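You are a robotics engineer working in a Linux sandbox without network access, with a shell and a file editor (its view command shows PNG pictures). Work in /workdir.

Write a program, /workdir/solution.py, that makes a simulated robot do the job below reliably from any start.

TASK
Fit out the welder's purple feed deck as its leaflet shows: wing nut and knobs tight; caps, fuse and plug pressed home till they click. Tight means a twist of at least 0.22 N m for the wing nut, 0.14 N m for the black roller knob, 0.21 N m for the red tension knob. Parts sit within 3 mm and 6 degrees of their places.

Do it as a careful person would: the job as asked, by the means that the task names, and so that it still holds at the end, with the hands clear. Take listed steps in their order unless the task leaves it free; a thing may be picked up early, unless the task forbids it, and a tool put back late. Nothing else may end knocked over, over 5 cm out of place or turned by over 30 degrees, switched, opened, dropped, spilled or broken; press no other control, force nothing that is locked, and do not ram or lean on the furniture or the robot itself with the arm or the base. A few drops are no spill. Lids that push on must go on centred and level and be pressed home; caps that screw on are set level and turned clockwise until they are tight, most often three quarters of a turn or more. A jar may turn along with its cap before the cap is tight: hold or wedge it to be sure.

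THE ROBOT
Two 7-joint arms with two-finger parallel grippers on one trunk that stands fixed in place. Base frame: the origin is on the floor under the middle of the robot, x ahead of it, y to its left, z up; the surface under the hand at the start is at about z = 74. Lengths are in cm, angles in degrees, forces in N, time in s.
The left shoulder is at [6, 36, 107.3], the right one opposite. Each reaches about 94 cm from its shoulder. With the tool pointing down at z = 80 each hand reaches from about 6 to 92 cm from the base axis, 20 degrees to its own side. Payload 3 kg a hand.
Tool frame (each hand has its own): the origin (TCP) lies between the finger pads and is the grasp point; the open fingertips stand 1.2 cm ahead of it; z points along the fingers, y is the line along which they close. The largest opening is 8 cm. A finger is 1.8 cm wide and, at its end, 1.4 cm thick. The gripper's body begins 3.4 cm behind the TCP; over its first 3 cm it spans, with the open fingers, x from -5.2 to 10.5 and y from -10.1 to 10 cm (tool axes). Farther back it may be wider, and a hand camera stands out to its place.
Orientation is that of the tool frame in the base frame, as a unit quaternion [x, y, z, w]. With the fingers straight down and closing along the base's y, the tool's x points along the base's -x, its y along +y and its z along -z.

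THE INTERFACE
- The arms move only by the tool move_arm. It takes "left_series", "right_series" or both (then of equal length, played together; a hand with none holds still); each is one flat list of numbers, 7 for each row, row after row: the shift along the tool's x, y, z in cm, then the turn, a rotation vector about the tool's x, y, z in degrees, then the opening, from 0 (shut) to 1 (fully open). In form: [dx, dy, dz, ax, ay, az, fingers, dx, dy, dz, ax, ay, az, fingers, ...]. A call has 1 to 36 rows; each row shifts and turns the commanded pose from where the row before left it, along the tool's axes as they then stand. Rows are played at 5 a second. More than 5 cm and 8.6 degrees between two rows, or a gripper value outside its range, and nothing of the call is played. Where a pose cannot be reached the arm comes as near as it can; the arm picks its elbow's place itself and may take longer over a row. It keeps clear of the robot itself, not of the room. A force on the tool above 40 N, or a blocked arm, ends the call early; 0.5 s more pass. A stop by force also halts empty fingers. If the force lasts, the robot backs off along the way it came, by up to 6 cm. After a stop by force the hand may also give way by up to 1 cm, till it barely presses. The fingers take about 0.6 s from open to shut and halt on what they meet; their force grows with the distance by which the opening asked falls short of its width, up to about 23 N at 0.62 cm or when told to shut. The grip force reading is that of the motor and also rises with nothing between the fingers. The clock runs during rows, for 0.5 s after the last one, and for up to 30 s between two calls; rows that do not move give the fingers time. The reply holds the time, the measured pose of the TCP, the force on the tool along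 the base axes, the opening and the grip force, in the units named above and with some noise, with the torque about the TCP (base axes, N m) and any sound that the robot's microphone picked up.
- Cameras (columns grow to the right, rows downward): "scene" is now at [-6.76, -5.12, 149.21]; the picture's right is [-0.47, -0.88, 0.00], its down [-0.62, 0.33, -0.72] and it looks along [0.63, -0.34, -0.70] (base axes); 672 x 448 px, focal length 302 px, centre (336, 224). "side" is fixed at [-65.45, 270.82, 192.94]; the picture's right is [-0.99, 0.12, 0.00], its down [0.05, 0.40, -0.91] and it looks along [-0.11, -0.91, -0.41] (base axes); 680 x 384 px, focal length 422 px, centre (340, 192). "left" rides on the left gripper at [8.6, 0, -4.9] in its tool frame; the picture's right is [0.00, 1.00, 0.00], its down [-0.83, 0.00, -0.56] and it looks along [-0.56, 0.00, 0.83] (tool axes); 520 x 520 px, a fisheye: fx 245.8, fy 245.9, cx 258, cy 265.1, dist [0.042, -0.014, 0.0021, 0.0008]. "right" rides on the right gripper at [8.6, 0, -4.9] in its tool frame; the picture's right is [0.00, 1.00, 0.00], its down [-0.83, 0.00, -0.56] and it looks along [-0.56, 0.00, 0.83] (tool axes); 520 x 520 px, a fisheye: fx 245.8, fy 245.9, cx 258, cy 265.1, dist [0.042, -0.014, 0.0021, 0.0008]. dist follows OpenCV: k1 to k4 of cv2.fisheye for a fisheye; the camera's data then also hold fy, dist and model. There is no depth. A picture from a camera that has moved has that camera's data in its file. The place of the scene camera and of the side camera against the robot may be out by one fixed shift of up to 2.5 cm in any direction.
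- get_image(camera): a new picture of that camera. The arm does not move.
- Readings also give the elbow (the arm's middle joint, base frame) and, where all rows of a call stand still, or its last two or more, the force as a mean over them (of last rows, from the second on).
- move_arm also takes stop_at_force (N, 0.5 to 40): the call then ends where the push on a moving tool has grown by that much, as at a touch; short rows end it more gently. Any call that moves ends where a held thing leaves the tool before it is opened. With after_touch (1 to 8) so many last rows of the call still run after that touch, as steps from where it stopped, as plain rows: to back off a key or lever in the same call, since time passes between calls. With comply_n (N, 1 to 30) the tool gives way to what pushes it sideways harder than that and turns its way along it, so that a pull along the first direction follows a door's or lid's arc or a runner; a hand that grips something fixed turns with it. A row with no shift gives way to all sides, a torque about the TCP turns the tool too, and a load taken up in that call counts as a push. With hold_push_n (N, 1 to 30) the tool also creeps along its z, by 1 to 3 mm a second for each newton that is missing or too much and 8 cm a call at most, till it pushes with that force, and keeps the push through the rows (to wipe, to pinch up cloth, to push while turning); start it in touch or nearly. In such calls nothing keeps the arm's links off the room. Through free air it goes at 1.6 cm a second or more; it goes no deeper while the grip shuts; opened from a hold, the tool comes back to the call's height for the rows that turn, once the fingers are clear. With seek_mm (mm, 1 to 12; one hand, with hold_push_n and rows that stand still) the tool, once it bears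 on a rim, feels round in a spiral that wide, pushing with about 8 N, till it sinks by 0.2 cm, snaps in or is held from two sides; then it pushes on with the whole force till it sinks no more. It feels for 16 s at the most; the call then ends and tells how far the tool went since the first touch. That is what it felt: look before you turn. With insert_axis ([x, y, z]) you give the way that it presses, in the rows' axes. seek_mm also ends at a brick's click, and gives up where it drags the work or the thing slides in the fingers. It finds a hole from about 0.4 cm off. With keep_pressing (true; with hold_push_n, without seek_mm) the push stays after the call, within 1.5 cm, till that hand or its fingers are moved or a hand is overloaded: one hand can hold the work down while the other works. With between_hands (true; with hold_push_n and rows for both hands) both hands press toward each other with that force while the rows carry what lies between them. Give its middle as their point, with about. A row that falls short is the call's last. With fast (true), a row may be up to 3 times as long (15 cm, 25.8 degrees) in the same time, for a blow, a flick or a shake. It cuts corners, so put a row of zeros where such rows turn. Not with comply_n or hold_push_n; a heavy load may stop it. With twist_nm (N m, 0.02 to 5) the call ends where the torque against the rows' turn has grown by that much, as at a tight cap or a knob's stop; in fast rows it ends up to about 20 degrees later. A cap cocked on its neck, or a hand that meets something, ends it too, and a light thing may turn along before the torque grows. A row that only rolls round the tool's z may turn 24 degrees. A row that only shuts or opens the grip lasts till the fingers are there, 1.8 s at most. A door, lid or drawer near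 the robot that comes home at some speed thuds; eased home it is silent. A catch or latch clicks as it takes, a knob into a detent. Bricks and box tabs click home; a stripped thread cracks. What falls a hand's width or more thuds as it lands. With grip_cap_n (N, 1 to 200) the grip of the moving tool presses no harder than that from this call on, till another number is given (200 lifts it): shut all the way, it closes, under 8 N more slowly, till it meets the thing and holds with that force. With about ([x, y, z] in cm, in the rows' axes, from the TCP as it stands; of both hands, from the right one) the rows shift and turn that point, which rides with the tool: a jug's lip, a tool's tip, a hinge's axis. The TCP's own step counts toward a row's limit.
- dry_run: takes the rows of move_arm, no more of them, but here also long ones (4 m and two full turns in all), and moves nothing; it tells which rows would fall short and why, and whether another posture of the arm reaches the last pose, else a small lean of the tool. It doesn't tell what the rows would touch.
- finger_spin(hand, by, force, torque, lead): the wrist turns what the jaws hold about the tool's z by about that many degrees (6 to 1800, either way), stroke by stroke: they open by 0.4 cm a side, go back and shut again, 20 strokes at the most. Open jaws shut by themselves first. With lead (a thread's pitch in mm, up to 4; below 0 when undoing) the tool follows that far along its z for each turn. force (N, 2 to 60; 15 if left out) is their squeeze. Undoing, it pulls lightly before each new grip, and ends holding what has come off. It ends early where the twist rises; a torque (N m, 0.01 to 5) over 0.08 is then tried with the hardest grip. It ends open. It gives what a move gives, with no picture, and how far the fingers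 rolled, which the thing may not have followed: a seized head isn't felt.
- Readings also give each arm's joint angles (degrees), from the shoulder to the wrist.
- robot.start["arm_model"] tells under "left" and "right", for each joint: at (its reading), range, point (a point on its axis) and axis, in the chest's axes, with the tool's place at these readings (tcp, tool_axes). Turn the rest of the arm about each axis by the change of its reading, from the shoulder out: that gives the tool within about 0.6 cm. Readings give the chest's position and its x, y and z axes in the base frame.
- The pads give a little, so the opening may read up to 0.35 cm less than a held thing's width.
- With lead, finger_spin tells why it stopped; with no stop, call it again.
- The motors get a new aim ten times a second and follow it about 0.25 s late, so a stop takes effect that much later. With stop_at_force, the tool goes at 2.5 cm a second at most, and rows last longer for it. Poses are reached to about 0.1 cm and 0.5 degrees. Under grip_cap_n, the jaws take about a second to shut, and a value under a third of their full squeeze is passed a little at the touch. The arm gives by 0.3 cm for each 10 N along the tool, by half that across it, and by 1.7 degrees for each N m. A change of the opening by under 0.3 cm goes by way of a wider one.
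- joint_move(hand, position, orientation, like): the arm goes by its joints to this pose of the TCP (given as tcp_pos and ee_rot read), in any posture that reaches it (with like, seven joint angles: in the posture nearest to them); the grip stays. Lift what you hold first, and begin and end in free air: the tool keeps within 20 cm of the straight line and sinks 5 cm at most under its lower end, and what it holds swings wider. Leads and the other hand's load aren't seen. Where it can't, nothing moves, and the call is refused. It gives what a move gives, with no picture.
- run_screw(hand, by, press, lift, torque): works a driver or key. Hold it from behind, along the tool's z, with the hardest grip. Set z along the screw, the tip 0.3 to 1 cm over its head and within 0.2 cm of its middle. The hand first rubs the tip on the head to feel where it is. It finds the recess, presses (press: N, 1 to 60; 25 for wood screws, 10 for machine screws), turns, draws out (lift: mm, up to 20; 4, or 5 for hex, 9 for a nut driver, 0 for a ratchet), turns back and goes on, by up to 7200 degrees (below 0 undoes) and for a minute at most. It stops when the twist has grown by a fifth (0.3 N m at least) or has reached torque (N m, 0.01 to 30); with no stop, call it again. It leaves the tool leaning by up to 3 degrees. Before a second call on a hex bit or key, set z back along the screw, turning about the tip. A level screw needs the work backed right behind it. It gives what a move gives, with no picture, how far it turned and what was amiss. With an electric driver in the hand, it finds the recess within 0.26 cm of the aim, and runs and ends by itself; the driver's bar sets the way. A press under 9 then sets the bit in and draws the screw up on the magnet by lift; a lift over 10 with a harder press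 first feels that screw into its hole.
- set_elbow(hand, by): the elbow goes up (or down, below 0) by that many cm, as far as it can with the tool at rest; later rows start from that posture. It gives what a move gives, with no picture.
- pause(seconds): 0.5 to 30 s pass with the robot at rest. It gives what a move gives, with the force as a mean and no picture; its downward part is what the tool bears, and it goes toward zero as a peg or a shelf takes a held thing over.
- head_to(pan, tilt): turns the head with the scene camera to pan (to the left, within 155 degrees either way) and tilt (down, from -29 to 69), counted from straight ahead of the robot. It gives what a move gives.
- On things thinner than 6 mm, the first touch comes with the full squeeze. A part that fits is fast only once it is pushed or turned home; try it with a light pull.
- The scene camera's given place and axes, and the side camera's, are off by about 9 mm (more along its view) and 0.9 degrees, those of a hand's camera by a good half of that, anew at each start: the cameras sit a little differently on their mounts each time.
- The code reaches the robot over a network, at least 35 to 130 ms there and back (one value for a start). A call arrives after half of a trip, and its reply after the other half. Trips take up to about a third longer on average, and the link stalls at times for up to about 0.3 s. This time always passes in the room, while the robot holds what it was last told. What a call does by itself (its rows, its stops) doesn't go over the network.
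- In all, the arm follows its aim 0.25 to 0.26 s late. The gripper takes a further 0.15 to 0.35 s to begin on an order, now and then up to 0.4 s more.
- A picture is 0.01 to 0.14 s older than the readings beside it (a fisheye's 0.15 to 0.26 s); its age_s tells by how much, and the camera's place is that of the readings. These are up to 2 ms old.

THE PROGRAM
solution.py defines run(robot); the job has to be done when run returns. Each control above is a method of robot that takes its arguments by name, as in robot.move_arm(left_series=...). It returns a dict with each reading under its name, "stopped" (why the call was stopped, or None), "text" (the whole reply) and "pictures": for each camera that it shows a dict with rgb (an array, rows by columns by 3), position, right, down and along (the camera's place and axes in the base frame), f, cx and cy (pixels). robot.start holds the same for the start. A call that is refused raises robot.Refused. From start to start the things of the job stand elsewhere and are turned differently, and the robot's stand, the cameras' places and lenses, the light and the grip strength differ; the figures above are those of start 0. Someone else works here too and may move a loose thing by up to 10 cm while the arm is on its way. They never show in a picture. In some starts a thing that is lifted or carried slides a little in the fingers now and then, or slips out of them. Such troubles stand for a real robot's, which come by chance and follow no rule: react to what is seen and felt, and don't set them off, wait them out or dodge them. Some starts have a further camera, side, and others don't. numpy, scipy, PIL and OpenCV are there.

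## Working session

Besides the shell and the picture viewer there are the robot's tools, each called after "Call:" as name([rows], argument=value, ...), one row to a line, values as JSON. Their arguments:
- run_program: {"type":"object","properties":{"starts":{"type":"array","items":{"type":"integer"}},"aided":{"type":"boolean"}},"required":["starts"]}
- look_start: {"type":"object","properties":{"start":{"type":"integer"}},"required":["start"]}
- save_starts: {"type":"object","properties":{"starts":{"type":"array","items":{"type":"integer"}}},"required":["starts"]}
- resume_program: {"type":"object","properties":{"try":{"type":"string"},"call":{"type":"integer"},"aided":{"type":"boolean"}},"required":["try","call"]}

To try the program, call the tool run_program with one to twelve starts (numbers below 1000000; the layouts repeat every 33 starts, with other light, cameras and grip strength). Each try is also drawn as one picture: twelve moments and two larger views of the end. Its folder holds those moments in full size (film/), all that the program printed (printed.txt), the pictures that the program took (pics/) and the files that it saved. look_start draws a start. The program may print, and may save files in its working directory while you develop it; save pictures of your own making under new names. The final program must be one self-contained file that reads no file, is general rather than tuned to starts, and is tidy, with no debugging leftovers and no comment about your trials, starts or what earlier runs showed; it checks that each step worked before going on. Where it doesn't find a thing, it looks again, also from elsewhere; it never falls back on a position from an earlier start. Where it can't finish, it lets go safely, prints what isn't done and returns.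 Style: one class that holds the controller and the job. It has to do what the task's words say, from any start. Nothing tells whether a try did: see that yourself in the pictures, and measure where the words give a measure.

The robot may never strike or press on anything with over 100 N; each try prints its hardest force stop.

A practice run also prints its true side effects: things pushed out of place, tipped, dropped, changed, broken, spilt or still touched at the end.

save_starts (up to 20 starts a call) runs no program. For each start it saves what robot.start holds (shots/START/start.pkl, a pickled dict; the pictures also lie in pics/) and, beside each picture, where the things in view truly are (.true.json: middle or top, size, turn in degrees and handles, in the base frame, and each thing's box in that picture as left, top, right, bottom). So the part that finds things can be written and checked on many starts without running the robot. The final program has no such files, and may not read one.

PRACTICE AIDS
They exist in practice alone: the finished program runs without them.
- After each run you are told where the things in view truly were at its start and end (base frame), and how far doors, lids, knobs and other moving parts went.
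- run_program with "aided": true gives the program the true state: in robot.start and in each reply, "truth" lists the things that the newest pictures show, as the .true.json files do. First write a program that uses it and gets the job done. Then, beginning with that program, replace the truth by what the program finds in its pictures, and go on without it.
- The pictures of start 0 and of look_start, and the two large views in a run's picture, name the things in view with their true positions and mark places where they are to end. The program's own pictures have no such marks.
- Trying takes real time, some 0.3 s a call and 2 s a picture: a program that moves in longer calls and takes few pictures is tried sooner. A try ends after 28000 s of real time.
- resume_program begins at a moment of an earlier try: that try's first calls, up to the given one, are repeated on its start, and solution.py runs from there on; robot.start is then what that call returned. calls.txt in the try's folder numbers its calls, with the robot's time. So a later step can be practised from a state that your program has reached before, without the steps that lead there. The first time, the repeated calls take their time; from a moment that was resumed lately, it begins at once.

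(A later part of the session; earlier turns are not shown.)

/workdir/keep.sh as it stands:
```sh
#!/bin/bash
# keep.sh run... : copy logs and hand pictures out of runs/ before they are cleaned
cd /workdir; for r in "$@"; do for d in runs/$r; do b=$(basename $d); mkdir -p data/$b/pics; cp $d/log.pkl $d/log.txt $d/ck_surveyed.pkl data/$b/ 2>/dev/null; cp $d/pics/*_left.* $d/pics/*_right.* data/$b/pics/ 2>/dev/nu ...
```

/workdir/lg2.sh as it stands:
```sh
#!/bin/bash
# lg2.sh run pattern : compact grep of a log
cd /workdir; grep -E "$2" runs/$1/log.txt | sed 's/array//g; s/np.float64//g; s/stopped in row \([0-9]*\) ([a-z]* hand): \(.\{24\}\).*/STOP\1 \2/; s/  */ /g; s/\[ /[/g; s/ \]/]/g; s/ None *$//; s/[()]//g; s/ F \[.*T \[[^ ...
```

Call:
run_program(starts=[124,125,126,127,128,129,130,131,132,100,104,135], aided=true)

```text
start 124: the program ran to its end; ended at 1675 s after 1064 calls; force stops 0; side effects: none; picture: runs/041_start124/film.png
truly, at the start (base frame, cm): brake washer middle [53.2, 8.5, 75.5], turned -90.0 degrees; blue wire spool middle [59.3, 4.5, 79.5], turned -90.0 degrees; spool washer middle [53.2, 1.0, 75.5], turned -90.0 degrees; spool collar middle [69.7, 11.1, 74.7], turned 153.0 degrees; drive roller middle [45.5, -23.3, 74.6], turned -52.0 degrees; inlet guide middle [73.5, -53.1, 75.6], turned -88.0 degrees; outlet guide middle [72.0, -33.8, 75.6], turned 108.0 degrees; pressure arm middle [65.4, -48.5, 75.3], turned -93.0 degrees; idler bearing middle [54.0, -45.1, 74.4], turned -162.0 degrees; wing nut middle [73.2, -19.7, 75.2], turned -127.0 degrees; black roller knob middle [39.2, -32.4, 74.9], turned -165.0 degrees; yellow bearing cap middle [60.1, -46.9, 74.6], turned -77.0 degrees; green pivot cap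 middle [74.8, -38.4, 74.6], turned -147.0 degrees; red tension knob middle [48.8, -43.8, 75.3], turned 76.0 degrees; orange fuse middle [38.9, -45.3, 75.3], turned -92.0 degrees; polarity plug middle [73.6, -47.4, 75.8], turned 38.0 degrees
truly, at the end (base frame, cm): blue wire spool middle [60.2, -12.7, 82.4], turned -2.0 degrees; spool washer middle [60.2, -12.7, 84.8], turned -133.0 degrees; spool collar middle [60.2, -12.7, 85.7], turned 108.0 degrees; drive roller middle [58.5, -28.4, 80.6], turned 0.0 degrees; inlet guide middle [60.0, -24.5, 79.6], turned 89.0 degrees; outlet guide middle [60.0, -32.3, 79.6], turned -90.0 degrees; pressure arm middle [62.0, -28.4, 80.5], turned -90.0 degrees; wing nut middle [60.2, -12.7, 87.6], turned 160.0 degrees; black roller knob middle [58.5, -28.4, 82.1], turned 157.0 degrees; green pivot cap middle [62.5, -23.5, 81.0], turned -162.0 degrees; red tension knob middle [62.5, -33.5, 81.5], turned -176.0 degrees; orange fuse middle [53.3, -24.7, 79.3], turned 90.0 degrees; polarity plug middle [53.3, -31.3, 80.0], turned 90.0 degrees; stop pin middle [52.7, 31.0, 76.9], turned -90.0 degrees; stop pin middle [52.7, 25.8, 76.9], turned -90.0 degrees; stop pin middle [57.9, 31.0, 76.9], turned -90.0 degrees
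Trying again: the brake washer slipped out of the fingers.
Trying again: no hand gets round the brake washer.
Trying again: the spool washer slipped out of the fingers.
Trying again: the wing nut slipped out of the fingers.
All parts are fitted.

start 125: the program ran to its end; ended at 1515 s after 982 calls; force stops 0; side effects: none; picture: runs/041_start125/film.png
truly, at the start (base frame, cm): brake washer middle [52.8, 8.2, 75.5], turned -87.0 degrees; blue wire spool middle [59.3, 4.5, 79.5], turned -90.0 degrees; spool washer middle [53.2, 1.0, 75.5], turned -90.0 degrees; spool collar middle [75.0, 2.2, 74.7], turned -65.0 degrees; drive roller middle [38.5, -20.2, 74.6], turned -9.0 degrees; inlet guide middle [61.2, -55.0, 75.6], turned 65.0 degrees; outlet guide middle [72.1, -38.0, 75.6], turned -6.0 degrees; pressure arm middle [56.6, -43.3, 75.3], turned -51.0 degrees; idler bearing middle [46.7, -22.8, 74.4], turned -137.0 degrees; wing nut middle [74.5, -16.9, 75.2], turned -175.0 degrees; black roller knob middle [88.7, -45.9, 74.9], turned -170.0 degrees; green pivot cap middle [77.1, -45.8, 74.6], turned -85.0 degrees; red tension knob middle [36.2, -32.3, 75.3], turned -69.0 degrees; orange fuse middle [68.5, -51.1, 75.3], turned 49.0 degrees; polarity plug middle [45.3, -35.1, 75.8], turned -88.0 degrees; stop pin middle [52.7, 20.6, 76.9], turned -90.0 degrees
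truly, at the end (base frame, cm): blue wire spool middle [60.2, -12.8, 82.4], turned 3.0 degrees; spool washer middle [60.2, -12.9, 84.8], turned -15.0 degrees; spool collar middle [60.2, -12.9, 85.7], turned -50.0 degrees; drive roller middle [58.4, -28.5, 80.6], turned 1.0 degrees; inlet guide middle [60.0, -24.6, 79.6], turned -90.0 degrees; outlet guide middle [60.0, -32.4, 79.6], turned 90.0 degrees; pressure arm middle [61.9, -28.5, 80.5], turned -90.0 degrees; wing nut middle [60.2, -12.8, 87.6], turned -21.0 degrees; black roller knob middle [58.4, -28.5, 82.1], turned -104.0 degrees; green pivot cap middle [62.5, -23.5, 80.9], turned -99.0 degrees; red tension knob middle [62.4, -33.5, 81.5], turned 25.0 degrees; orange fuse middle [53.3, -24.8, 79.3], turned -90.0 degrees; polarity plug middle [53.2, -31.4, 80.0], turned 90.0 degrees; stop pin middle [52.7, 31.0, 76.9], turned -90.0 degrees; stop pin middle [52.7, 25.8, 76.9], turned -90.0 degrees; stop pin middle [57.9, 31.0, 76.9], turned -90.0 degrees
Trying again: the outlet guide slipped out of the fingers.
All parts are fitted.

start 126: the program ran to its end; ended at 1445 s after 952 calls; force stops 1, the hardest at 40 N; side effects: none; picture: runs/041_start126/film.png
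truly, at the start (base frame, cm): brake washer middle [53.2, 8.5, 75.5], turned -90.0 degrees; blue wire spool middle [59.3, 4.5, 79.5], turned -90.0 degrees; spool washer middle [53.0, 1.9, 75.5], turned -84.0 degrees; spool collar middle [71.3, -2.4, 74.7], turned -122.0 degrees; drive roller middle [73.6, -18.0, 74.6], turned 3.0 degrees; inlet guide middle [44.3, -21.3, 75.6], turned -104.0 degrees; outlet guide middle [41.6, -49.4, 75.6], turned 35.0 degrees; pressure arm middle [58.1, -44.4, 75.3], turned -72.0 degrees; idler bearing middle [73.4, -28.5, 74.4], turned -171.0 degrees; wing nut middle [68.2, 9.1, 75.2], turned -88.0 degrees; black roller knob middle [92.2, -47.5, 74.9], turned -57.0 degrees; yellow bearing cap middle [42.0, -34.4, 74.6], turned 123.0 degrees; green pivot cap middle [64.7, -52.2, 74.6], turned 20.0 degrees; red tension knob middle [73.1, -39.5, 75.3], turned -174.0 degrees; orange fuse middle [36.4, -32.4, 75.3], turned -25.0 degrees; polarity plug middle [84.3, -53.5, 75.8], turned -30.0 degrees
truly, at the end (base frame, cm): blue wire spool middle [60.2, -12.7, 82.4], turned 7.0 degrees; spool washer middle [60.2, -12.7, 84.8], turned -9.0 degrees; spool collar middle [60.2, -12.7, 85.7], turned -107.0 degrees; drive roller middle [58.5, -28.5, 80.6], turned 0.0 degrees; inlet guide middle [60.0, -24.5, 79.6], turned -90.0 degrees; outlet guide middle [60.0, -32.3, 79.6], turned 90.0 degrees; pressure arm middle [62.0, -28.4, 80.5], turned -90.0 degrees; idler bearing middle [61.3, -28.4, 80.6], turned -170.0 degrees; wing nut middle [60.2, -12.8, 87.6], turned 163.0 degrees; black roller knob middle [58.5, -28.5, 82.1], turned 33.0 degrees; yellow bearing cap middle [61.3, -28.4, 81.7], turned 138.0 degrees; green pivot cap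 middle [62.5, -23.5, 80.9], turned 60.0 degrees; red tension knob middle [62.5, -33.5, 81.5], turned -59.0 degrees; orange fuse middle [53.3, -24.8, 79.3], turned 90.0 degrees; polarity plug middle [53.3, -31.4, 80.0], turned 90.0 degrees; stop pin middle [52.7, 31.0, 76.9], turned -90.0 degrees
Trying again: the spool slipped out of the fingers.
All parts are fitted.

start 127: the program ran to its end; ended at 1246 s after 796 calls; force stops 0; side effects: none; picture: runs/041_start127/film.png
truly, at the start (base frame, cm): brake washer middle [58.2, 13.5, 75.5], turned -90.0 degrees; blue wire spool middle [64.3, 9.5, 79.5], turned -90.0 degrees; spool washer middle [57.9, 7.7, 75.5], turned -84.0 degrees; spool collar middle [50.9, 4.0, 74.7], turned -27.0 degrees; drive roller middle [77.4, -26.7, 74.6], turned 98.0 degrees; inlet guide middle [51.6, -38.0, 75.6], turned 162.0 degrees; outlet guide middle [51.4, -33.0, 75.6], turned 99.0 degrees; pressure arm middle [66.2, -45.7, 75.3], turned -100.0 degrees; idler bearing middle [51.9, -28.0, 74.4], turned 42.0 degrees; wing nut middle [81.6, -8.8, 75.2], turned -42.0 degrees; black roller knob middle [60.0, -34.9, 74.9], turned -119.0 degrees; yellow bearing cap middle [80.5, -19.1, 74.6], turned -19.0 degrees; green pivot cap middle [79.2, -49.3, 74.6], turned -100.0 degrees; red tension knob middle [79.3, -34.2, 75.3], turned -72.0 degrees; orange fuse middle [54.8, -45.0, 75.3], turned -167.0 degrees; polarity plug middle [79.1, -41.7, 75.8], turned -164.0 degrees
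truly, at the end (base frame, cm): blue wire spool middle [65.2, -7.8, 82.4], turned 5.0 degrees; spool washer middle [65.2, -7.8, 84.8], turned -10.0 degrees; spool collar middle [65.2, -7.8, 85.7], turned -12.0 degrees; drive roller middle [63.4, -23.5, 80.6], turned 88.0 degrees; inlet guide middle [65.0, -19.6, 79.6], turned 90.0 degrees; outlet guide middle [65.0, -27.4, 79.6], turned -90.0 degrees; pressure arm middle [67.0, -23.5, 80.5], turned -90.0 degrees; idler bearing middle [66.3, -23.6, 80.6], turned 42.0 degrees; wing nut middle [65.2, -7.8, 87.6], turned 161.0 degrees; black roller knob middle [63.5, -23.5, 82.1], turned -71.0 degrees; green pivot cap middle [67.5, -18.5, 81.0], turned 19.0 degrees; red tension knob middle [67.5, -28.5, 81.5], turned 34.0 degrees; orange fuse middle [58.3, -19.8, 79.3], turned -90.0 degrees; polarity plug middle [58.3, -26.4, 80.0], turned -90.0 degrees; stop pin middle [57.7, 36.0, 76.9], turned -90.0 degrees; stop pin middle [57.7, 30.8, 76.9], turned -90.0 degrees
All parts are fitted.

start 128: the program ran to its end; ended at 1648 s after 956 calls; force stops 0; side effects: none; picture: runs/041_start128/film.png
truly, at the start (base frame, cm): brake washer middle [63.2, 13.5, 75.5], turned -90.0 degrees; blue wire spool middle [69.3, 9.5, 79.5], turned -90.0 degrees; spool washer middle [63.2, 6.0, 75.5], turned -90.0 degrees; spool collar middle [50.6, -1.9, 74.7], turned 57.0 degrees; drive roller middle [82.8, -24.7, 74.6], turned 38.0 degrees; inlet guide middle [77.9, -37.9, 75.6], turned -60.0 degrees; outlet guide middle [80.4, -43.9, 75.6], turned 77.0 degrees; pressure arm middle [49.0, -37.5, 75.3], turned 85.0 degrees; idler bearing middle [83.3, -7.5, 74.4], turned -179.0 degrees; wing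 nut middle [82.8, 0.3, 75.2], turned 41.0 degrees; black roller knob middle [76.6, -51.9, 74.9], turned 41.0 degrees; yellow bearing cap middle [83.2, -18.0, 74.6], turned 170.0 degrees; green pivot cap middle [68.5, -45.0, 74.6], turned 174.0 degrees; red tension knob middle [58.2, -36.1, 75.3], turned -31.0 degrees; orange fuse middle [71.1, -49.6, 75.3], turned -74.0 degrees; polarity plug middle [74.9, -42.9, 75.8], turned -40.0 degrees
truly, at the end (base frame, cm): blue wire spool middle [70.2, -7.8, 82.4], turned 5.0 degrees; spool washer middle [70.2, -7.8, 84.8], turned -16.0 degrees; spool collar middle [70.2, -7.8, 85.7], turned 71.0 degrees; drive roller middle [68.4, -23.5, 80.6], turned 90.0 degrees; inlet guide middle [70.0, -19.6, 79.6], turned 90.0 degrees; outlet guide middle [69.9, -27.4, 79.6], turned 90.0 degrees; pressure arm middle [72.0, -23.5, 80.5], turned -90.0 degrees; idler bearing middle [71.3, -23.5, 80.6], turned -120.0 degrees; wing nut middle [70.2, -7.8, 87.6], turned -14.0 degrees; black roller knob middle [68.5, -23.5, 82.1], turned -122.0 degrees; yellow bearing cap middle [71.3, -23.4, 81.8], turned -159.0 degrees; green pivot cap middle [72.5, -18.5, 80.9], turned -157.0 degrees; red tension knob middle [72.5, -28.5, 81.5], turned 81.0 degrees; orange fuse middle [63.3, -19.8, 79.3], turned 90.0 degrees; polarity plug middle [63.3, -26.4, 80.0], turned 90.0 degrees; stop pin middle [62.7, 36.0, 76.9], turned -90.0 degrees
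All parts are fitted.

start 129: the program ran to its end; ended at 1560 s after 989 calls; force stops 1, the hardest at 40 N; side effects: none; picture: runs/041_start129/film.png
truly, at the start (base frame, cm): brake washer middle [58.2, 3.5, 75.5], turned -90.0 degrees; blue wire spool middle [64.3, -0.5, 79.5], turned -90.0 degrees; spool washer middle [58.2, -4.0, 75.5], turned -90.0 degrees; spool collar middle [69.6, -4.1, 74.7], turned -170.0 degrees; drive roller middle [46.2, -19.9, 74.6], turned -154.0 degrees; inlet guide middle [68.8, -61.1, 75.6], turned 11.0 degrees; outlet guide middle [75.5, -61.2, 75.6], turned -171.0 degrees; pressure arm middle [75.1, -51.0, 75.3], turned -82.0 degrees; idler bearing middle [55.9, -44.8, 74.4], turned -30.0 degrees; wing nut middle [84.3, -3.4, 75.2], turned 20.0 degrees; black roller knob middle [80.1, -30.8, 74.9], turned 61.0 degrees; yellow bearing cap middle [65.5, -55.9, 74.6], turned 24.0 degrees; green pivot cap middle [52.0, -49.1, 74.6], turned -165.0 degrees; red tension knob middle [41.5, -32.1, 75.3], turned 125.0 degrees; orange fuse middle [78.7, -15.3, 75.3], turned 65.0 degrees; polarity plug middle [47.7, -40.2, 75.8], turned 160.0 degrees
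truly, at the end (base frame, cm): blue wire spool middle [65.2, -17.8, 82.4], turned 4.0 degrees; spool washer middle [65.2, -17.8, 84.8], turned -135.0 degrees; spool collar middle [65.2, -17.8, 85.7], turned -170.0 degrees; drive roller middle [63.4, -33.5, 80.6], turned 180.0 degrees; inlet guide middle [65.0, -29.6, 79.6], turned -90.0 degrees; outlet guide middle [64.9, -37.4, 79.6], turned 90.0 degrees; pressure arm middle [66.9, -33.5, 80.5], turned -90.0 degrees; idler bearing middle [66.2, -33.5, 80.6], turned 135.0 degrees; wing nut middle [65.2, -17.8, 87.6], turned 166.0 degrees; black roller knob middle [63.4, -33.5, 82.1], turned 172.0 degrees; yellow bearing cap middle [66.2, -33.5, 81.7], turned 98.0 degrees; green pivot cap middle [67.5, -28.5, 80.9], turned -179.0 degrees; red tension knob middle [67.4, -38.5, 81.5], turned -125.0 degrees; orange fuse middle [58.3, -29.8, 79.3], turned 89.0 degrees; polarity plug middle [58.2, -36.4, 80.0], turned -90.0 degrees; stop pin middle [57.7, 26.0, 76.9], turned -90.0 degrees
All parts are fitted.

start 130: the program ran to its end; ended at 1711 s after 1046 calls; force stops 0; side effects: none; picture: runs/041_start130/film.png
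truly, at the start (base frame, cm): brake washer middle [58.2, 8.5, 75.5], turned -90.0 degrees; blue wire spool middle [64.3, 4.5, 79.5], turned -90.0 degrees; spool washer middle [58.2, 1.0, 75.5], turned -90.0 degrees; spool collar middle [50.9, -22.4, 74.7], turned 66.0 degrees; drive roller middle [72.0, -40.9, 74.6], turned -157.0 degrees; inlet guide middle [42.6, -25.1, 75.6], turned -161.0 degrees; outlet guide middle [81.0, -48.3, 75.6], turned 176.0 degrees; pressure arm middle [58.8, -46.7, 75.3], turned 145.0 degrees; idler bearing middle [48.9, -58.3, 74.4], turned 12.0 degrees; wing nut middle [44.6, -14.7, 75.2], turned -91.0 degrees; black roller knob middle [78.1, -40.9, 74.9], turned 124.0 degrees; yellow bearing cap middle [50.7, -17.9, 74.6], turned -88.0 degrees; green pivot cap middle [77.6, -52.8, 74.6], turned 173.0 degrees; red tension knob middle [48.4, -49.9, 75.3], turned 121.0 degrees; orange fuse middle [66.5, -56.1, 75.3], turned -40.0 degrees; polarity plug middle [43.2, -42.4, 75.8], turned -39.0 degrees
truly, at the end (base frame, cm): blue wire spool middle [65.2, -12.8, 82.4], turned 0.0 degrees; spool washer middle [65.2, -12.8, 84.8], turned -15.0 degrees; spool collar middle [65.2, -12.8, 85.7], turned 81.0 degrees; drive roller middle [63.5, -28.5, 80.6], turned 180.0 degrees; inlet guide middle [65.0, -24.6, 79.6], turned -90.0 degrees; outlet guide middle [65.0, -32.4, 79.6], turned -90.0 degrees; pressure arm middle [67.0, -28.5, 80.5], turned -90.0 degrees; wing nut middle [65.2, -12.8, 87.6], turned -15.0 degrees; black roller knob middle [63.5, -28.5, 82.1], turned -128.0 degrees; green pivot cap middle [67.5, -23.5, 80.9], turned -126.0 degrees; red tension knob middle [67.5, -33.5, 81.5], turned -83.0 degrees; orange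 fuse middle [58.3, -24.8, 79.3], turned 90.0 degrees; polarity plug middle [58.3, -31.4, 80.0], turned 90.0 degrees; stop pin middle [57.7, 31.0, 76.9], turned -90.0 degrees; stop pin middle [57.7, 25.8, 76.9], turned -90.0 degrees; stop pin middle [62.9, 31.0, 76.9], turned -90.0 degrees
Trying again: the right hand finds no way to the idler bearing.
Trying again: no hand gets round the idler bearing.
Trying again: the fuse slipped out of the fingers.
All parts are fitted.

start 131: the program ran to its end; ended at 1323 s after 799 calls; force stops 0; side effects: none; picture: runs/041_start131/film.png
truly, at the start (base frame, cm): brake washer middle [53.2, -1.5, 75.5], turned -90.0 degrees; blue wire spool middle [59.3, -5.5, 79.5], turned -90.0 degrees; spool washer middle [53.0, -9.2, 75.5], turned -97.0 degrees; spool collar middle [74.2, -18.0, 74.7], turned 114.0 degrees; drive roller middle [46.2, -19.1, 74.6], turned 116.0 degrees; inlet guide middle [52.2, -54.9, 75.6], turned 106.0 degrees; outlet guide middle [55.3, -60.4, 75.6], turned -2.0 degrees; pressure arm middle [73.6, -32.4, 75.3], turned 92.0 degrees; idler bearing middle [45.1, -32.1, 74.4], turned 101.0 degrees; wing nut middle [67.4, 1.7, 75.2], turned -151.0 degrees; black roller knob middle [71.8, -52.9, 74.9], turned 44.0 degrees; yellow bearing cap middle [65.1, -62.9, 74.6], turned 143.0 degrees; green pivot cap middle [85.5, -57.9, 74.6], turned -93.0 degrees; red tension knob middle [58.1, -55.5, 75.3], turned 129.0 degrees; orange fuse middle [40.1, -42.4, 75.3], turned 58.0 degrees; polarity plug middle [63.6, -54.7, 75.8], turned 64.0 degrees
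truly, at the end (base frame, cm): blue wire spool middle [60.2, -22.7, 82.4], turned 3.0 degrees; spool washer middle [60.2, -22.8, 84.8], turned -143.0 degrees; spool collar middle [60.2, -22.8, 85.7], turned 145.0 degrees; drive roller middle [58.5, -38.5, 80.6], turned 91.0 degrees; inlet guide middle [60.0, -34.6, 79.6], turned -90.0 degrees; outlet guide middle [60.0, -42.4, 79.6], turned -90.0 degrees; pressure arm middle [61.9, -38.5, 80.5], turned -90.0 degrees; wing nut middle [60.2, -22.8, 87.6], turned -17.0 degrees; black roller knob middle [58.5, -38.5, 82.1], turned 149.0 degrees; green pivot cap middle [62.5, -33.5, 80.9], turned -63.0 degrees; red tension knob middle [62.5, -43.5, 81.5], turned -123.0 degrees; orange fuse middle [53.3, -34.8, 79.3], turned 90.0 degrees; polarity plug middle [53.3, -41.3, 80.0], turned 90.0 degrees; stop pin middle [52.7, 21.0, 76.9], turned -90.0 degrees; feed deck middle [59.7, -31.0, 80.6], turned -90.0 degrees; stop pin middle [57.9, 21.0, 76.9], turned -90.0 degrees
All parts are fitted.

start 132: the program ran to its end; ended at 1380 s after 901 calls; force stops 0; side effects: none; picture: runs/041_start132/film.png
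truly, at the start (base frame, cm): brake washer middle [58.2, -1.5, 75.5], turned -90.0 degrees; blue wire spool middle [64.3, -5.5, 79.5], turned -90.0 degrees; spool washer middle [58.2, -9.0, 75.5], turned -90.0 degrees; spool collar middle [77.0, -16.7, 74.7], turned -9.0 degrees; drive roller middle [41.4, -62.4, 74.6], turned 101.0 degrees; inlet guide middle [48.0, -25.6, 75.6], turned 41.0 degrees; outlet guide middle [48.2, -55.0, 75.6], turned -150.0 degrees; pressure arm middle [68.2, -55.5, 75.3], turned -91.0 degrees; idler bearing middle [77.5, -47.8, 74.4], turned -38.0 degrees; wing nut middle [70.9, -8.1, 75.2], turned 57.0 degrees; black roller knob middle [50.9, -49.0, 74.9], turned -81.0 degrees; yellow bearing cap middle [63.1, -49.9, 74.6], turned -176.0 degrees; green pivot cap middle [74.6, -54.5, 74.6], turned -170.0 degrees; red tension knob middle [52.9, -62.6, 75.3], turned -44.0 degrees; orange fuse middle [77.8, -65.2, 75.3], turned -35.0 degrees; polarity plug middle [91.5, -54.1, 75.8], turned 25.0 degrees
truly, at the end (base frame, cm): blue wire spool middle [65.2, -22.8, 82.4], turned 1.0 degrees; spool washer middle [65.2, -22.8, 84.8], turned -135.0 degrees; spool collar middle [65.2, -22.8, 85.7], turned 21.0 degrees; drive roller middle [63.5, -38.5, 80.6], turned -179.0 degrees; inlet guide middle [65.0, -34.5, 79.6], turned 90.0 degrees; outlet guide middle [65.0, -42.3, 79.6], turned -90.0 degrees; pressure arm middle [67.0, -38.5, 80.5], turned -90.0 degrees; wing nut middle [65.2, -22.8, 87.6], turned 168.0 degrees; black roller knob middle [63.5, -38.5, 82.1], turned 24.0 degrees; green pivot cap middle [67.5, -33.5, 81.0], turned 175.0 degrees; red tension knob middle [67.5, -43.5, 81.5], turned 124.0 degrees; orange fuse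 middle [58.3, -34.8, 79.3], turned -91.0 degrees; polarity plug middle [58.3, -41.4, 80.0], turned 90.0 degrees; stop pin middle [57.7, 21.0, 76.9], turned -90.0 degrees
All parts are fitted.

start 100: the program ran to its end; ended at 1360 s after 833 calls; force stops 0; side effects: none; picture: runs/041_start100/film.png
truly, at the start (base frame, cm): brake washer middle [58.2, 13.5, 75.5], turned -90.0 degrees; blue wire spool middle [64.3, 9.5, 79.5], turned -90.0 degrees; spool washer middle [58.2, 6.0, 75.5], turned -90.0 degrees; spool collar middle [50.6, -5.9, 74.7], turned -174.0 degrees; drive roller middle [47.5, -43.2, 74.6], turned -128.0 degrees; inlet guide middle [79.1, -35.4, 75.6], turned -81.0 degrees; outlet guide middle [61.8, -40.6, 75.6], turned -32.0 degrees; pressure arm middle [71.4, -39.7, 75.3], turned -90.0 degrees; idler bearing middle [64.3, -46.7, 74.4], turned -35.0 degrees; wing nut middle [42.8, 5.9, 75.2], turned 95.0 degrees; black roller knob middle [91.5, -38.5, 74.9], turned -127.0 degrees; yellow bearing cap middle [78.0, -28.3, 74.6], turned 47.0 degrees; green pivot cap middle [47.2, -24.1, 74.6], turned -40.0 degrees; red tension knob middle [54.3, -44.0, 75.3], turned 14.0 degrees; orange fuse middle [65.6, -51.3, 75.3], turned 4.0 degrees; polarity plug middle [77.2, -48.4, 75.8], turned 117.0 degrees
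truly, at the end (base frame, cm): blue wire spool middle [65.2, -7.8, 82.4], turned 3.0 degrees; spool washer middle [65.2, -7.8, 84.8], turned -16.0 degrees; spool collar middle [65.2, -7.8, 85.7], turned -159.0 degrees; drive roller middle [63.5, -23.5, 80.6], turned -90.0 degrees; inlet guide middle [65.0, -19.6, 79.6], turned 91.0 degrees; outlet guide middle [65.0, -27.4, 79.6], turned 90.0 degrees; pressure arm middle [67.0, -23.5, 80.5], turned -90.0 degrees; idler bearing middle [66.4, -23.5, 80.6], turned 25.0 degrees; wing nut middle [65.2, -7.8, 87.6], turned -16.0 degrees; black roller knob middle [63.5, -23.5, 82.1], turned -66.0 degrees; green pivot cap middle [67.5, -18.5, 80.9], turned -55.0 degrees; red tension knob middle [67.5, -28.5, 81.5], turned 63.0 degrees; orange fuse middle [58.3, -19.8, 79.3], turned 90.0 degrees; polarity plug middle [58.3, -26.4, 80.0], turned -90.0 degrees; stop pin middle [57.7, 36.0, 76.9], turned -90.0 degrees; stop pin middle [57.7, 30.8, 76.9], turned -90.0 degrees
All parts are fitted.

start 104: the program ran to its end; ended at 1711 s after 1110 calls; force stops 0; side effects: none; picture: runs/041_start104/film.png
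truly, at the start (base frame, cm): brake washer middle [53.2, 8.5, 75.5], turned -90.0 degrees; blue wire spool middle [59.3, 4.5, 79.5], turned -90.0 degrees; spool washer middle [52.6, 0.6, 75.5], turned -88.0 degrees; spool collar middle [68.3, -1.7, 74.7], turned -123.0 degrees; drive roller middle [43.4, -16.1, 74.6], turned -126.0 degrees; inlet guide middle [32.6, -33.5, 75.6], turned -88.0 degrees; outlet guide middle [68.9, -55.3, 75.6], turned -64.0 degrees; pressure arm middle [65.3, -42.2, 75.3], turned -19.0 degrees; idler bearing middle [76.5, -47.3, 74.4], turned -135.0 degrees; wing nut middle [39.9, 8.6, 75.2], turned -148.0 degrees; black roller knob middle [38.9, -49.5, 74.9], turned 118.0 degrees; yellow bearing cap middle [45.2, -34.5, 74.6], turned -142.0 degrees; green pivot cap middle [40.0, -42.6, 74.6], turned 32.0 degrees; red tension knob middle [73.9, -34.1, 75.3], turned -177.0 degrees; orange fuse middle [87.0, -40.2, 75.3], turned 99.0 degrees; polarity plug middle [50.7, -48.2, 75.8], turned 58.0 degrees
truly, at the end (base frame, cm): blue wire spool middle [60.2, -12.8, 82.4], turned 1.0 degrees; spool washer middle [60.2, -12.8, 84.8], turned -165.0 degrees; spool collar middle [60.2, -12.8, 85.7], turned -108.0 degrees; drive roller middle [58.5, -28.5, 80.6], turned -90.0 degrees; inlet guide middle [60.0, -24.6, 79.6], turned -90.0 degrees; outlet guide middle [60.0, -32.4, 79.6], turned 90.0 degrees; pressure arm middle [62.0, -28.5, 80.5], turned -90.0 degrees; wing nut middle [60.2, -12.8, 87.6], turned -7.0 degrees; black roller knob middle [58.5, -28.5, 82.1], turned -103.0 degrees; green pivot cap middle [62.5, -23.5, 80.9], turned 45.0 degrees; red tension knob middle [62.5, -33.5, 81.5], turned 128.0 degrees; orange fuse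 middle [53.3, -24.8, 79.3], turned -90.0 degrees; polarity plug middle [53.3, -31.4, 80.0], turned 90.0 degrees; stop pin middle [52.7, 31.0, 76.9], turned -90.0 degrees; stop pin middle [52.7, 25.8, 76.9], turned -90.0 degrees; stop pin middle [57.9, 31.0, 76.9], turned -90.0 degrees
Trying again: the spool washer slipped out of the fingers.
Trying again: the idler bearing slipped out of the fingers.
Trying again: the red knob slipped out of the fingers.
All parts are fitted.

start 135: the program ran to its end; ended at 1494 s after 978 calls; force stops 0; side effects: none; picture: runs/041_start135/film.png
truly, at the start (base frame, cm): brake washer middle [63.2, 8.5, 75.5], turned -90.0 degrees; blue wire spool middle [69.3, 4.5, 79.5], turned -90.0 degrees; spool washer middle [63.0, 2.4, 75.5], turned -89.0 degrees; spool collar middle [81.0, 5.7, 74.7], turned -126.0 degrees; drive roller middle [78.5, -48.6, 74.6], turned 37.0 degrees; inlet guide middle [53.4, -9.9, 75.6], turned 156.0 degrees; outlet guide middle [89.9, -50.0, 75.6], turned -49.0 degrees; pressure arm middle [66.9, -43.1, 75.3], turned -171.0 degrees; idler bearing middle [49.8, -30.5, 74.4], turned 52.0 degrees; wing nut middle [77.8, 0.7, 75.2], turned -6.0 degrees; black roller knob middle [82.3, -23.2, 74.9], turned -47.0 degrees; yellow bearing cap middle [50.0, -39.4, 74.6], turned 97.0 degrees; green pivot cap middle [81.1, -37.5, 74.6], turned 11.0 degrees; red tension knob middle [78.1, -55.2, 75.3], turned 147.0 degrees; orange fuse middle [57.9, -38.2, 75.3], turned 140.0 degrees; polarity plug middle [49.7, -49.9, 75.8], turned -170.0 degrees
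truly, at the end (base frame, cm): blue wire spool middle [70.2, -12.7, 82.4], turned -3.0 degrees; spool washer middle [70.2, -12.8, 84.8], turned -12.0 degrees; spool collar middle [70.2, -12.8, 85.7], turned -111.0 degrees; drive roller middle [68.4, -28.5, 80.6], turned 0.0 degrees; inlet guide middle [70.0, -24.6, 79.6], turned -90.0 degrees; outlet guide middle [69.9, -32.4, 79.6], turned 90.0 degrees; pressure arm middle [71.9, -28.5, 80.5], turned -90.0 degrees; idler bearing middle [71.2, -28.5, 80.6], turned 51.0 degrees; wing nut middle [70.2, -12.8, 87.6], turned 163.0 degrees; black roller knob middle [68.4, -28.5, 82.1], turned 75.0 degrees; yellow bearing cap middle [71.2, -28.5, 81.7], turned 112.0 degrees; green pivot cap middle [72.4, -23.5, 81.0], turned -4.0 degrees; red tension knob middle [72.4, -33.5, 81.5], turned -27.0 degrees; orange fuse middle [63.2, -24.8, 79.3], turned -91.0 degrees; polarity plug middle [63.2, -31.3, 80.0], turned -90.0 degrees; stop pin middle [62.7, 31.0, 76.9], turned -90.0 degrees
Trying again: the spool washer slipped out of the fingers.
All parts are fitted.
```

```bash
cd /workdir; ./keep.sh '041*'; W=190 ./lg2.sh 041_start126 '.' | sed -n '/TAKE spool /,/DONE spool /p' | grep -v "sight\|picture" | head -30; grep "passed its limit" runs/041_start*/replies.txt | cut -c1-110; W=190 ./lg2.sh 041_start124 '.' | sed -n '/TAKE brake/,/DONE brake/p' | grep -v "sight\|picture\|CHECK" | head -30
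```

```text
[109] 194.2 TAKE spool right lean 0 yaw -89.98 opening 5.60 turns False
[116] 208.4 refit spool [1.86 25.49 5.54] moved 0.06 yaw 0.22 share 0.76 miss [-0.02, -0.05, -0.05], 90
[122] 217.1 shut [-0.01 0. -0.09] | at [-0.39 25.52 9.27] yaw -89.60 w 4.39 36.50
[124] 217.8 hold spool moved [-0.03 0.05 0.1] [-0. -0. 0.] share 0.60 true-held [0.04, -0.08, -0.17], 90
[125] 220.2 DROP | at [-0.34 25.49 12.1] yaw -89.60 w 0.00 28.00 STOP4 the held thing left the 
[126] 222.0 TROUBLE the spool slipped out of the fingers
[126] 222.0 CHECKPOINT lost spool126
[135] 235.8 SEARCH spool [-0.39 25.49 1.59] 19 0.80 90, [-0.01, -0.1 , -0.05], 90 [-0.26, 25.33, 0.19], -90.0, 90
[144] 254.8 SEARCH spool [-0.3 25.43 5.54] 13 0.81 90, [-0.02, -0.11, -0.05], 90 [-0.26, 25.33, 0.19], -90.0, 90
[144] 254.8 TAKE spool right lean 0 yaw -89.80 opening 5.60 turns False
[151] 275.0 refit spool [1.97 25.4 5.54] moved 0.04 yaw 0.39 share 0.73 miss [-0.04, -0.06, -0.05], 90
[157] 283.6 shut [0.01 -0. 0.03] | at [-0.18 25.43 9.27] yaw -89.68 w 4.39 36.10
[159] 284.4 hold spool moved [-0.07 0.02 0.03] [0. -0. 0.] share 0.73 true-held [0.03, -0.12, -0.05], 90
[162] 293.8 seating 3.90 0.10
[164] 294.6 hold spool moved [-0.06 -0.03 -0.01] [0.04 -0. 0.11] share 0.66 true-held [0.12, -0.06, -0.04], 0
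[164] 294.6 deck seen off [-0. 0.02] 0.05 0.83
[174] 304.2 over  [-0.04 -0. 6.32] | at [0.38 11.99 14.71] yaw 0.16 w 4.39 35.90
[175] 308.8 down False height 3.79 of 5.95 | at [0.38 11.91 12.18] yaw 0.32 w 4.39 36.20
[194] 331.2 DONE spool 0.01 0.58 [0.01, -0.07, -0.01], 0
[194] 331.2 TAKE spool washer right lean 0 yaw -59.90 opening 4.80 turns False
[199] 340.3 refit spool washer [-6.65 22.95 1.29] moved 0.06 yaw 0.10 share 0.81 miss [-0.02, -0.11, 0.01], 0
[205] 349.5 shut [-0.05 0. -0.06] | at [-6.62 23. 2.14] yaw -59.90 w 3.46 36.60
[207] 350.2 hold spool washer moved [-0.03 0.06 -0.03] [0. -0. -0.] share 0.74 true-held [0.02, -0.01, -0.], 1
[210] 357.0 seating 0.50 15.10
[212] 357.8 hold spool washer moved [-0. 0. -0.04] [-0.01 -0.29 0.] share 0.64 true-held [0.01, -0.06, 0.], 1
[212] 357.8 deck seen off [0.01 -0.02] 0.04 0.91
[222] 366.2 over  [0.08 -0.05 1.86] | at [0.52 8.25 13.3] yaw 15.06 w 3.46 36.20
[223] 369.1 down False height 0.44 of 1.55 | at [0.44 8.18 11.88] yaw 14.93 w 3.46 35.90
[227] 373.2 DONE spool washer 0.10 0.56 [0.01, 0.03, 0.], 0
runs/041_start126/replies.txt:[344] move_arm {'right_series': 3} J[17, 22, 6, 119, -3, 39, -81] stops so far: 
runs/041_start129/replies.txt:[695] move_arm {'right_series': 1, 'stop_at_force': 10} J[-10, 30, 0, 134, 1, 16
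[70] 104.2 TAKE brake washer right lean -10 yaw -165.05 opening 5.20 turns False
[76] 147.2 refit brake washer [-6.54 29.52 1.29] moved 0.03 yaw -0.05 share 0.85 miss [0.03, -0.1 , -0.], 0
[80] 154.3 shut [-0.04 0. 0.] | at [-6.98 29.42 2.72] yaw -165.01 w 3.76 28.70
[82] 155.1 hold brake washer moved [-0.02 -0.04 -0.02] [0. -0. -0.] share 0.43 true-held [0.02, -0.02, -0.], 0
[85] 163.7 DROP | at [-1.47 14.33 17.97] yaw 67.73 w 0.02 17.30 STOP8 the held thing left the 
[86] 165.2 TROUBLE the brake washer slipped out of the fingers
[92] 171.7 SEARCH brake washer [-1.63 14.08 5.] 19 0.83 0, [0.07, -0.12, -0.1], 180 [-0.8 , 19.22, 0.49], -117.0, 180
[105] 194.4 SEARCH brake washer [-0.86 19.34 0.79] 13 0.80 1, [0.04, -0.13, 0.03], 180 [-0.8 , 19.22, 0.49], -117.0, 180
[105] 194.4 TROUBLE no hand gets round the brake washer
[111] 232.0 SEARCH brake washer [-0.82 19.35 1.59] 19 0.83 0, [0.04, -0.13, -0.1], 180 [-0.8 , 19.22, 0.49], -117.0, 180
[111] 232.0 TAKE brake washer right lean -25 yaw -105.05 opening 5.20 turns False
[116] 269.8 refit brake washer [-0.84 19.41 0.59] moved 0.06 yaw -0.05 share 1.00 miss [0.04, -0.19, -0.1], 180
[125] 281.2 shut [-0.02 -0. -0.02] | at [-0.91 19.03 2.13] yaw -104.99 w 3.76 29.00
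[127] 282.0 hold brake washer moved [-0. 0.02 -0.01] [-0. 0. -0.] share 0.17 true-held [-0.09, -0.17, -0.1], 180
[128] 283.4 SET DOWN brake washer tilt 0.00
[132] 291.0 hold brake washer moved [0.07 0.01 -0.14] [-0.03 0.33 -0.02] share 0.56 true-held [0.22, -0.03, -0.07], 180
[144] 310.9 SEARCH brake washer [-21.91 30.08 0.99] 19 0.93 0, [0.09, -0.02, 0.], 180 [-21.71, 30. , -0.01], -14.0, 180
[144] 310.9 TAKE brake washer right lean 0 yaw -0.05 opening 5.20 turns False
[147] 318.3 REFUSED [35.7 -18.1 14.4 153.8 -28.7 42.6 100.7] [[-28.19, -84.83, 79.4 , 149.37, 65.11, 70.66, 33.99]] it found no way there; nothing moved
[147] 318.3 ASTRAY left [35.7 -18.1 14.4 153.8 -28.7 42.6 100.7]
[153] 330.5 refit brake washer [-21.77 30. -0.01] moved 0.04 yaw -0.05 share 0.87 miss [0.06, 0.01, 0.], 180
[156] 337.3 shut [-0.03 -0. -0.05] | at [-21.76 30.1 1.24] yaw -0.23 w 3.75 28.80
[158] 338.1 hold brake washer moved [0.02 0.04 0.] [-0. -0. -0.] share 0.58 true-held [0.02, 0. , -0.02], 180
[160] 344.2 seating 2.80 14.95
[162] 345.0 hold brake washer moved [0.02 0. -0.09] [-0.03 0.83 0.] share 0.68 true-held [-0.01, -0.01, -0.03], 180
[162] 345.0 deck seen off [-0.02 -0.] 0.00 0.90
[165] 347.9 over  [0.02 -0.01 6.73] | at [0.5 8.19 13.68] yaw 15.06 w 3.75 29.00
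[166] 355.2 down True height 2.80 of 6.35 | at [0.51 8.12 9.75] yaw 15.06 w 3.75 28.90 STOP32 the force on the tool ch
[170] 359.0 DONE brake washer -0.01 0.84 [0.01, -0.08, -0.01], 180
```

```bash
cd /workdir; W=190 ./lg2.sh 041_start130 '.' | sed -n '/DONE pressure/,/DONE idler/p' | grep -v "sight\|picture\|CHECK" | head -50; echo; W=190 ./lg2.sh 041_start129 'TAKE|DRAG|SET DOWN|shut|tool pa' | tail -22 | head -14
```

```text
[527] 849.8 DONE pressure arm -0.01 0.93 [-0.02, -0.03, -0.04], 0
[527] 849.8 TAKE red knob right lean 0 yaw -44.93 opening 4.00 turns False
[533] 877.1 refit red knob [-16.39 -28.94 -0.01] moved 0.01 yaw 0.07 share 0.91 miss [-0.03, 0.05, 0.], 0
[539] 886.0 shut [-0.01 -0. 0.02] | at [-16.41 -28.95 2.5] yaw -45.03 w 2.64 35.20
[541] 886.8 hold red knob moved [0.01 0.02 -0.] [0. -0. -0.] share 0.75 true-held [-0.01, -0.04, 0.01], 0
[542] 888.3 SET DOWN red knob tilt 0.00
[546] 894.5 hold red knob moved [-0.01 0.01 -0.02] [-0.02 -0.31 -0.] share 0.73 true-held [-0.06, -0.02, 0.02], 1
[559] 915.7 SEARCH red knob [-22.12 26.9 0.99] 19 0.82 0, [-0.03, -0.04, 0.], 0 [-22.1 , 26.92, -0.01], 166.0, 0
[559] 915.7 TAKE idler bearing right lean 35 yaw -89.93 opening 3.00 turns False
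[563] 932.3 TROUBLE the right hand finds no way to the idler bearing
[563] 932.3 TROUBLE no hand gets round the idler bearing
[571] 975.0 SEARCH idler bearing [-15.85 -37.36 0.99] 19 0.82 0, [-0.02, 0.01, 0.], 0 [-15.93, -37.29, -0.01], 12.0, 0
[571] 975.0 TAKE idler bearing right lean 35 yaw -89.88 opening 3.00 turns False
[576] 989.5 refit idler bearing [-15.94 -37.4 -0.01] moved 0.10 yaw 0.12 share 0.60 miss [0.01, 0.1 , -0.], 0
[579] 995.8 shut [0.02 0. 0.06] | at [-15.95 -36.96 1.65] yaw -89.66 w 2.22 34.90
[581] 996.6 hold idler bearing moved [-0.06 0. -0.07] [0. 0. -0.] share 0.92 true-held [0.02, 0.09, -0.], 0
[582] 998.2 SET DOWN idler bearing tilt 0.00
[587] 1006.6 hold idler bearing moved [0.07 0. 0.1] [-0.03 -0.09 0.02] share 0.73 true-held [-0.04, -0.01, -0.09], 1
[598] 1022.5 SEARCH idler bearing [-22.12 14.92 0.99] 19 0.97 0, [-0.01, -0.03, 0.], 0 [-22.12, 15.02, -0.01], 59.0, 0
[598] 1022.5 TAKE idler bearing right lean 0 yaw 0.12 opening 3.60 turns False
[602] 1028.4 refit idler bearing [-22.07 15.09 -0.01] moved 0.06 yaw 0.12 share 0.88 miss [-0.05, -0.07, 0.], 0
[611] 1039.7 shut [0.02 -0. -0.02] | at [-21.56 15.13 1.26] yaw 0.11 w 2.33 34.80
[613] 1040.5 hold idler bearing moved [-0.02 0.05 -0.05] [-0. -0. 0.] share 0.74 true-held [-0.04, -0.01, -0.], 0
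[615] 1046.1 seating 0.15 0.12
[617] 1046.9 hold idler bearing moved [-0.01 -0.01 0.04] [0.03 -0.26 0.] share 0.66 true-held [-0.05, -0.03, 0.05], 0
[617] 1046.9 deck seen off [-0.01 0.02] 0.03 0.85
[622] 1051.6 over  [-0. -0.02 2.05] | at [2.12 -7.52 9.53] yaw 0.23 w 2.33 34.20
[623] 1055.4 down False height 0.11 of 1.70 | at [2.09 -7.49 7.59] yaw 0.23 w 2.33 34.70
[627] 1059.4 DONE idler bearing -0.00 0.63 [-0.07, -0.03, -0.01], 0

[580] 919.2 TAKE outlet guide right lean 20 yaw -80.74 opening 3.96 turns False
[593] 941.7 shut [-0.02 0. -0.11] | at [10.72 -34.68 3.28] yaw -81.03 w 3.40 37.70
[596] 944.1 SET DOWN outlet guide tilt 0.00
[614] 977.4 TAKE outlet guide right lean 0 yaw -87.27 opening 2.50 turns False
[630] 1007.8 shut [0.03 -0. -0.04] | at [-21.95 29.41 3.14] yaw -89.84 w 1.25 38.30
[650] 1035.9 TAKE pressure arm right lean 0 yaw 8.44 opening 2.00 turns False
[667] 1056.7 shut [0.03 -0. -0.] | at [9.82 -25.12 2.32] yaw 8.60 w 0.69 38.20
[688] 1084.6 TAKE idler bearing right lean 0 yaw 14.98 opening 3.60 turns False
[696] 1100.0 shut [-0.14 -0. -0.06] | at [-9.46 -18.99 1.22] yaw 15.06 w 2.23 37.70
[713] 1124.2 TAKE green cap right lean 0 yaw -0.02 opening 2.90 turns False
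[723] 1142.7 shut [-0.02 0. 0.03] | at [-12.77 -23.16 1.47] yaw -0.11 w 1.56 37.90
[750] 1177.3 TAKE yellow cap right lean 0 yaw -60.02 opening 2.60 turns False
[759] 1191.7 shut [0.05 0. -0.] | at [0.84 -29.87 1.42] yaw -60.00 w 1.31 38.00
[787] 1229.1 TAKE red knob right lean -10 yaw -0.02 opening 4.00 turns False
```

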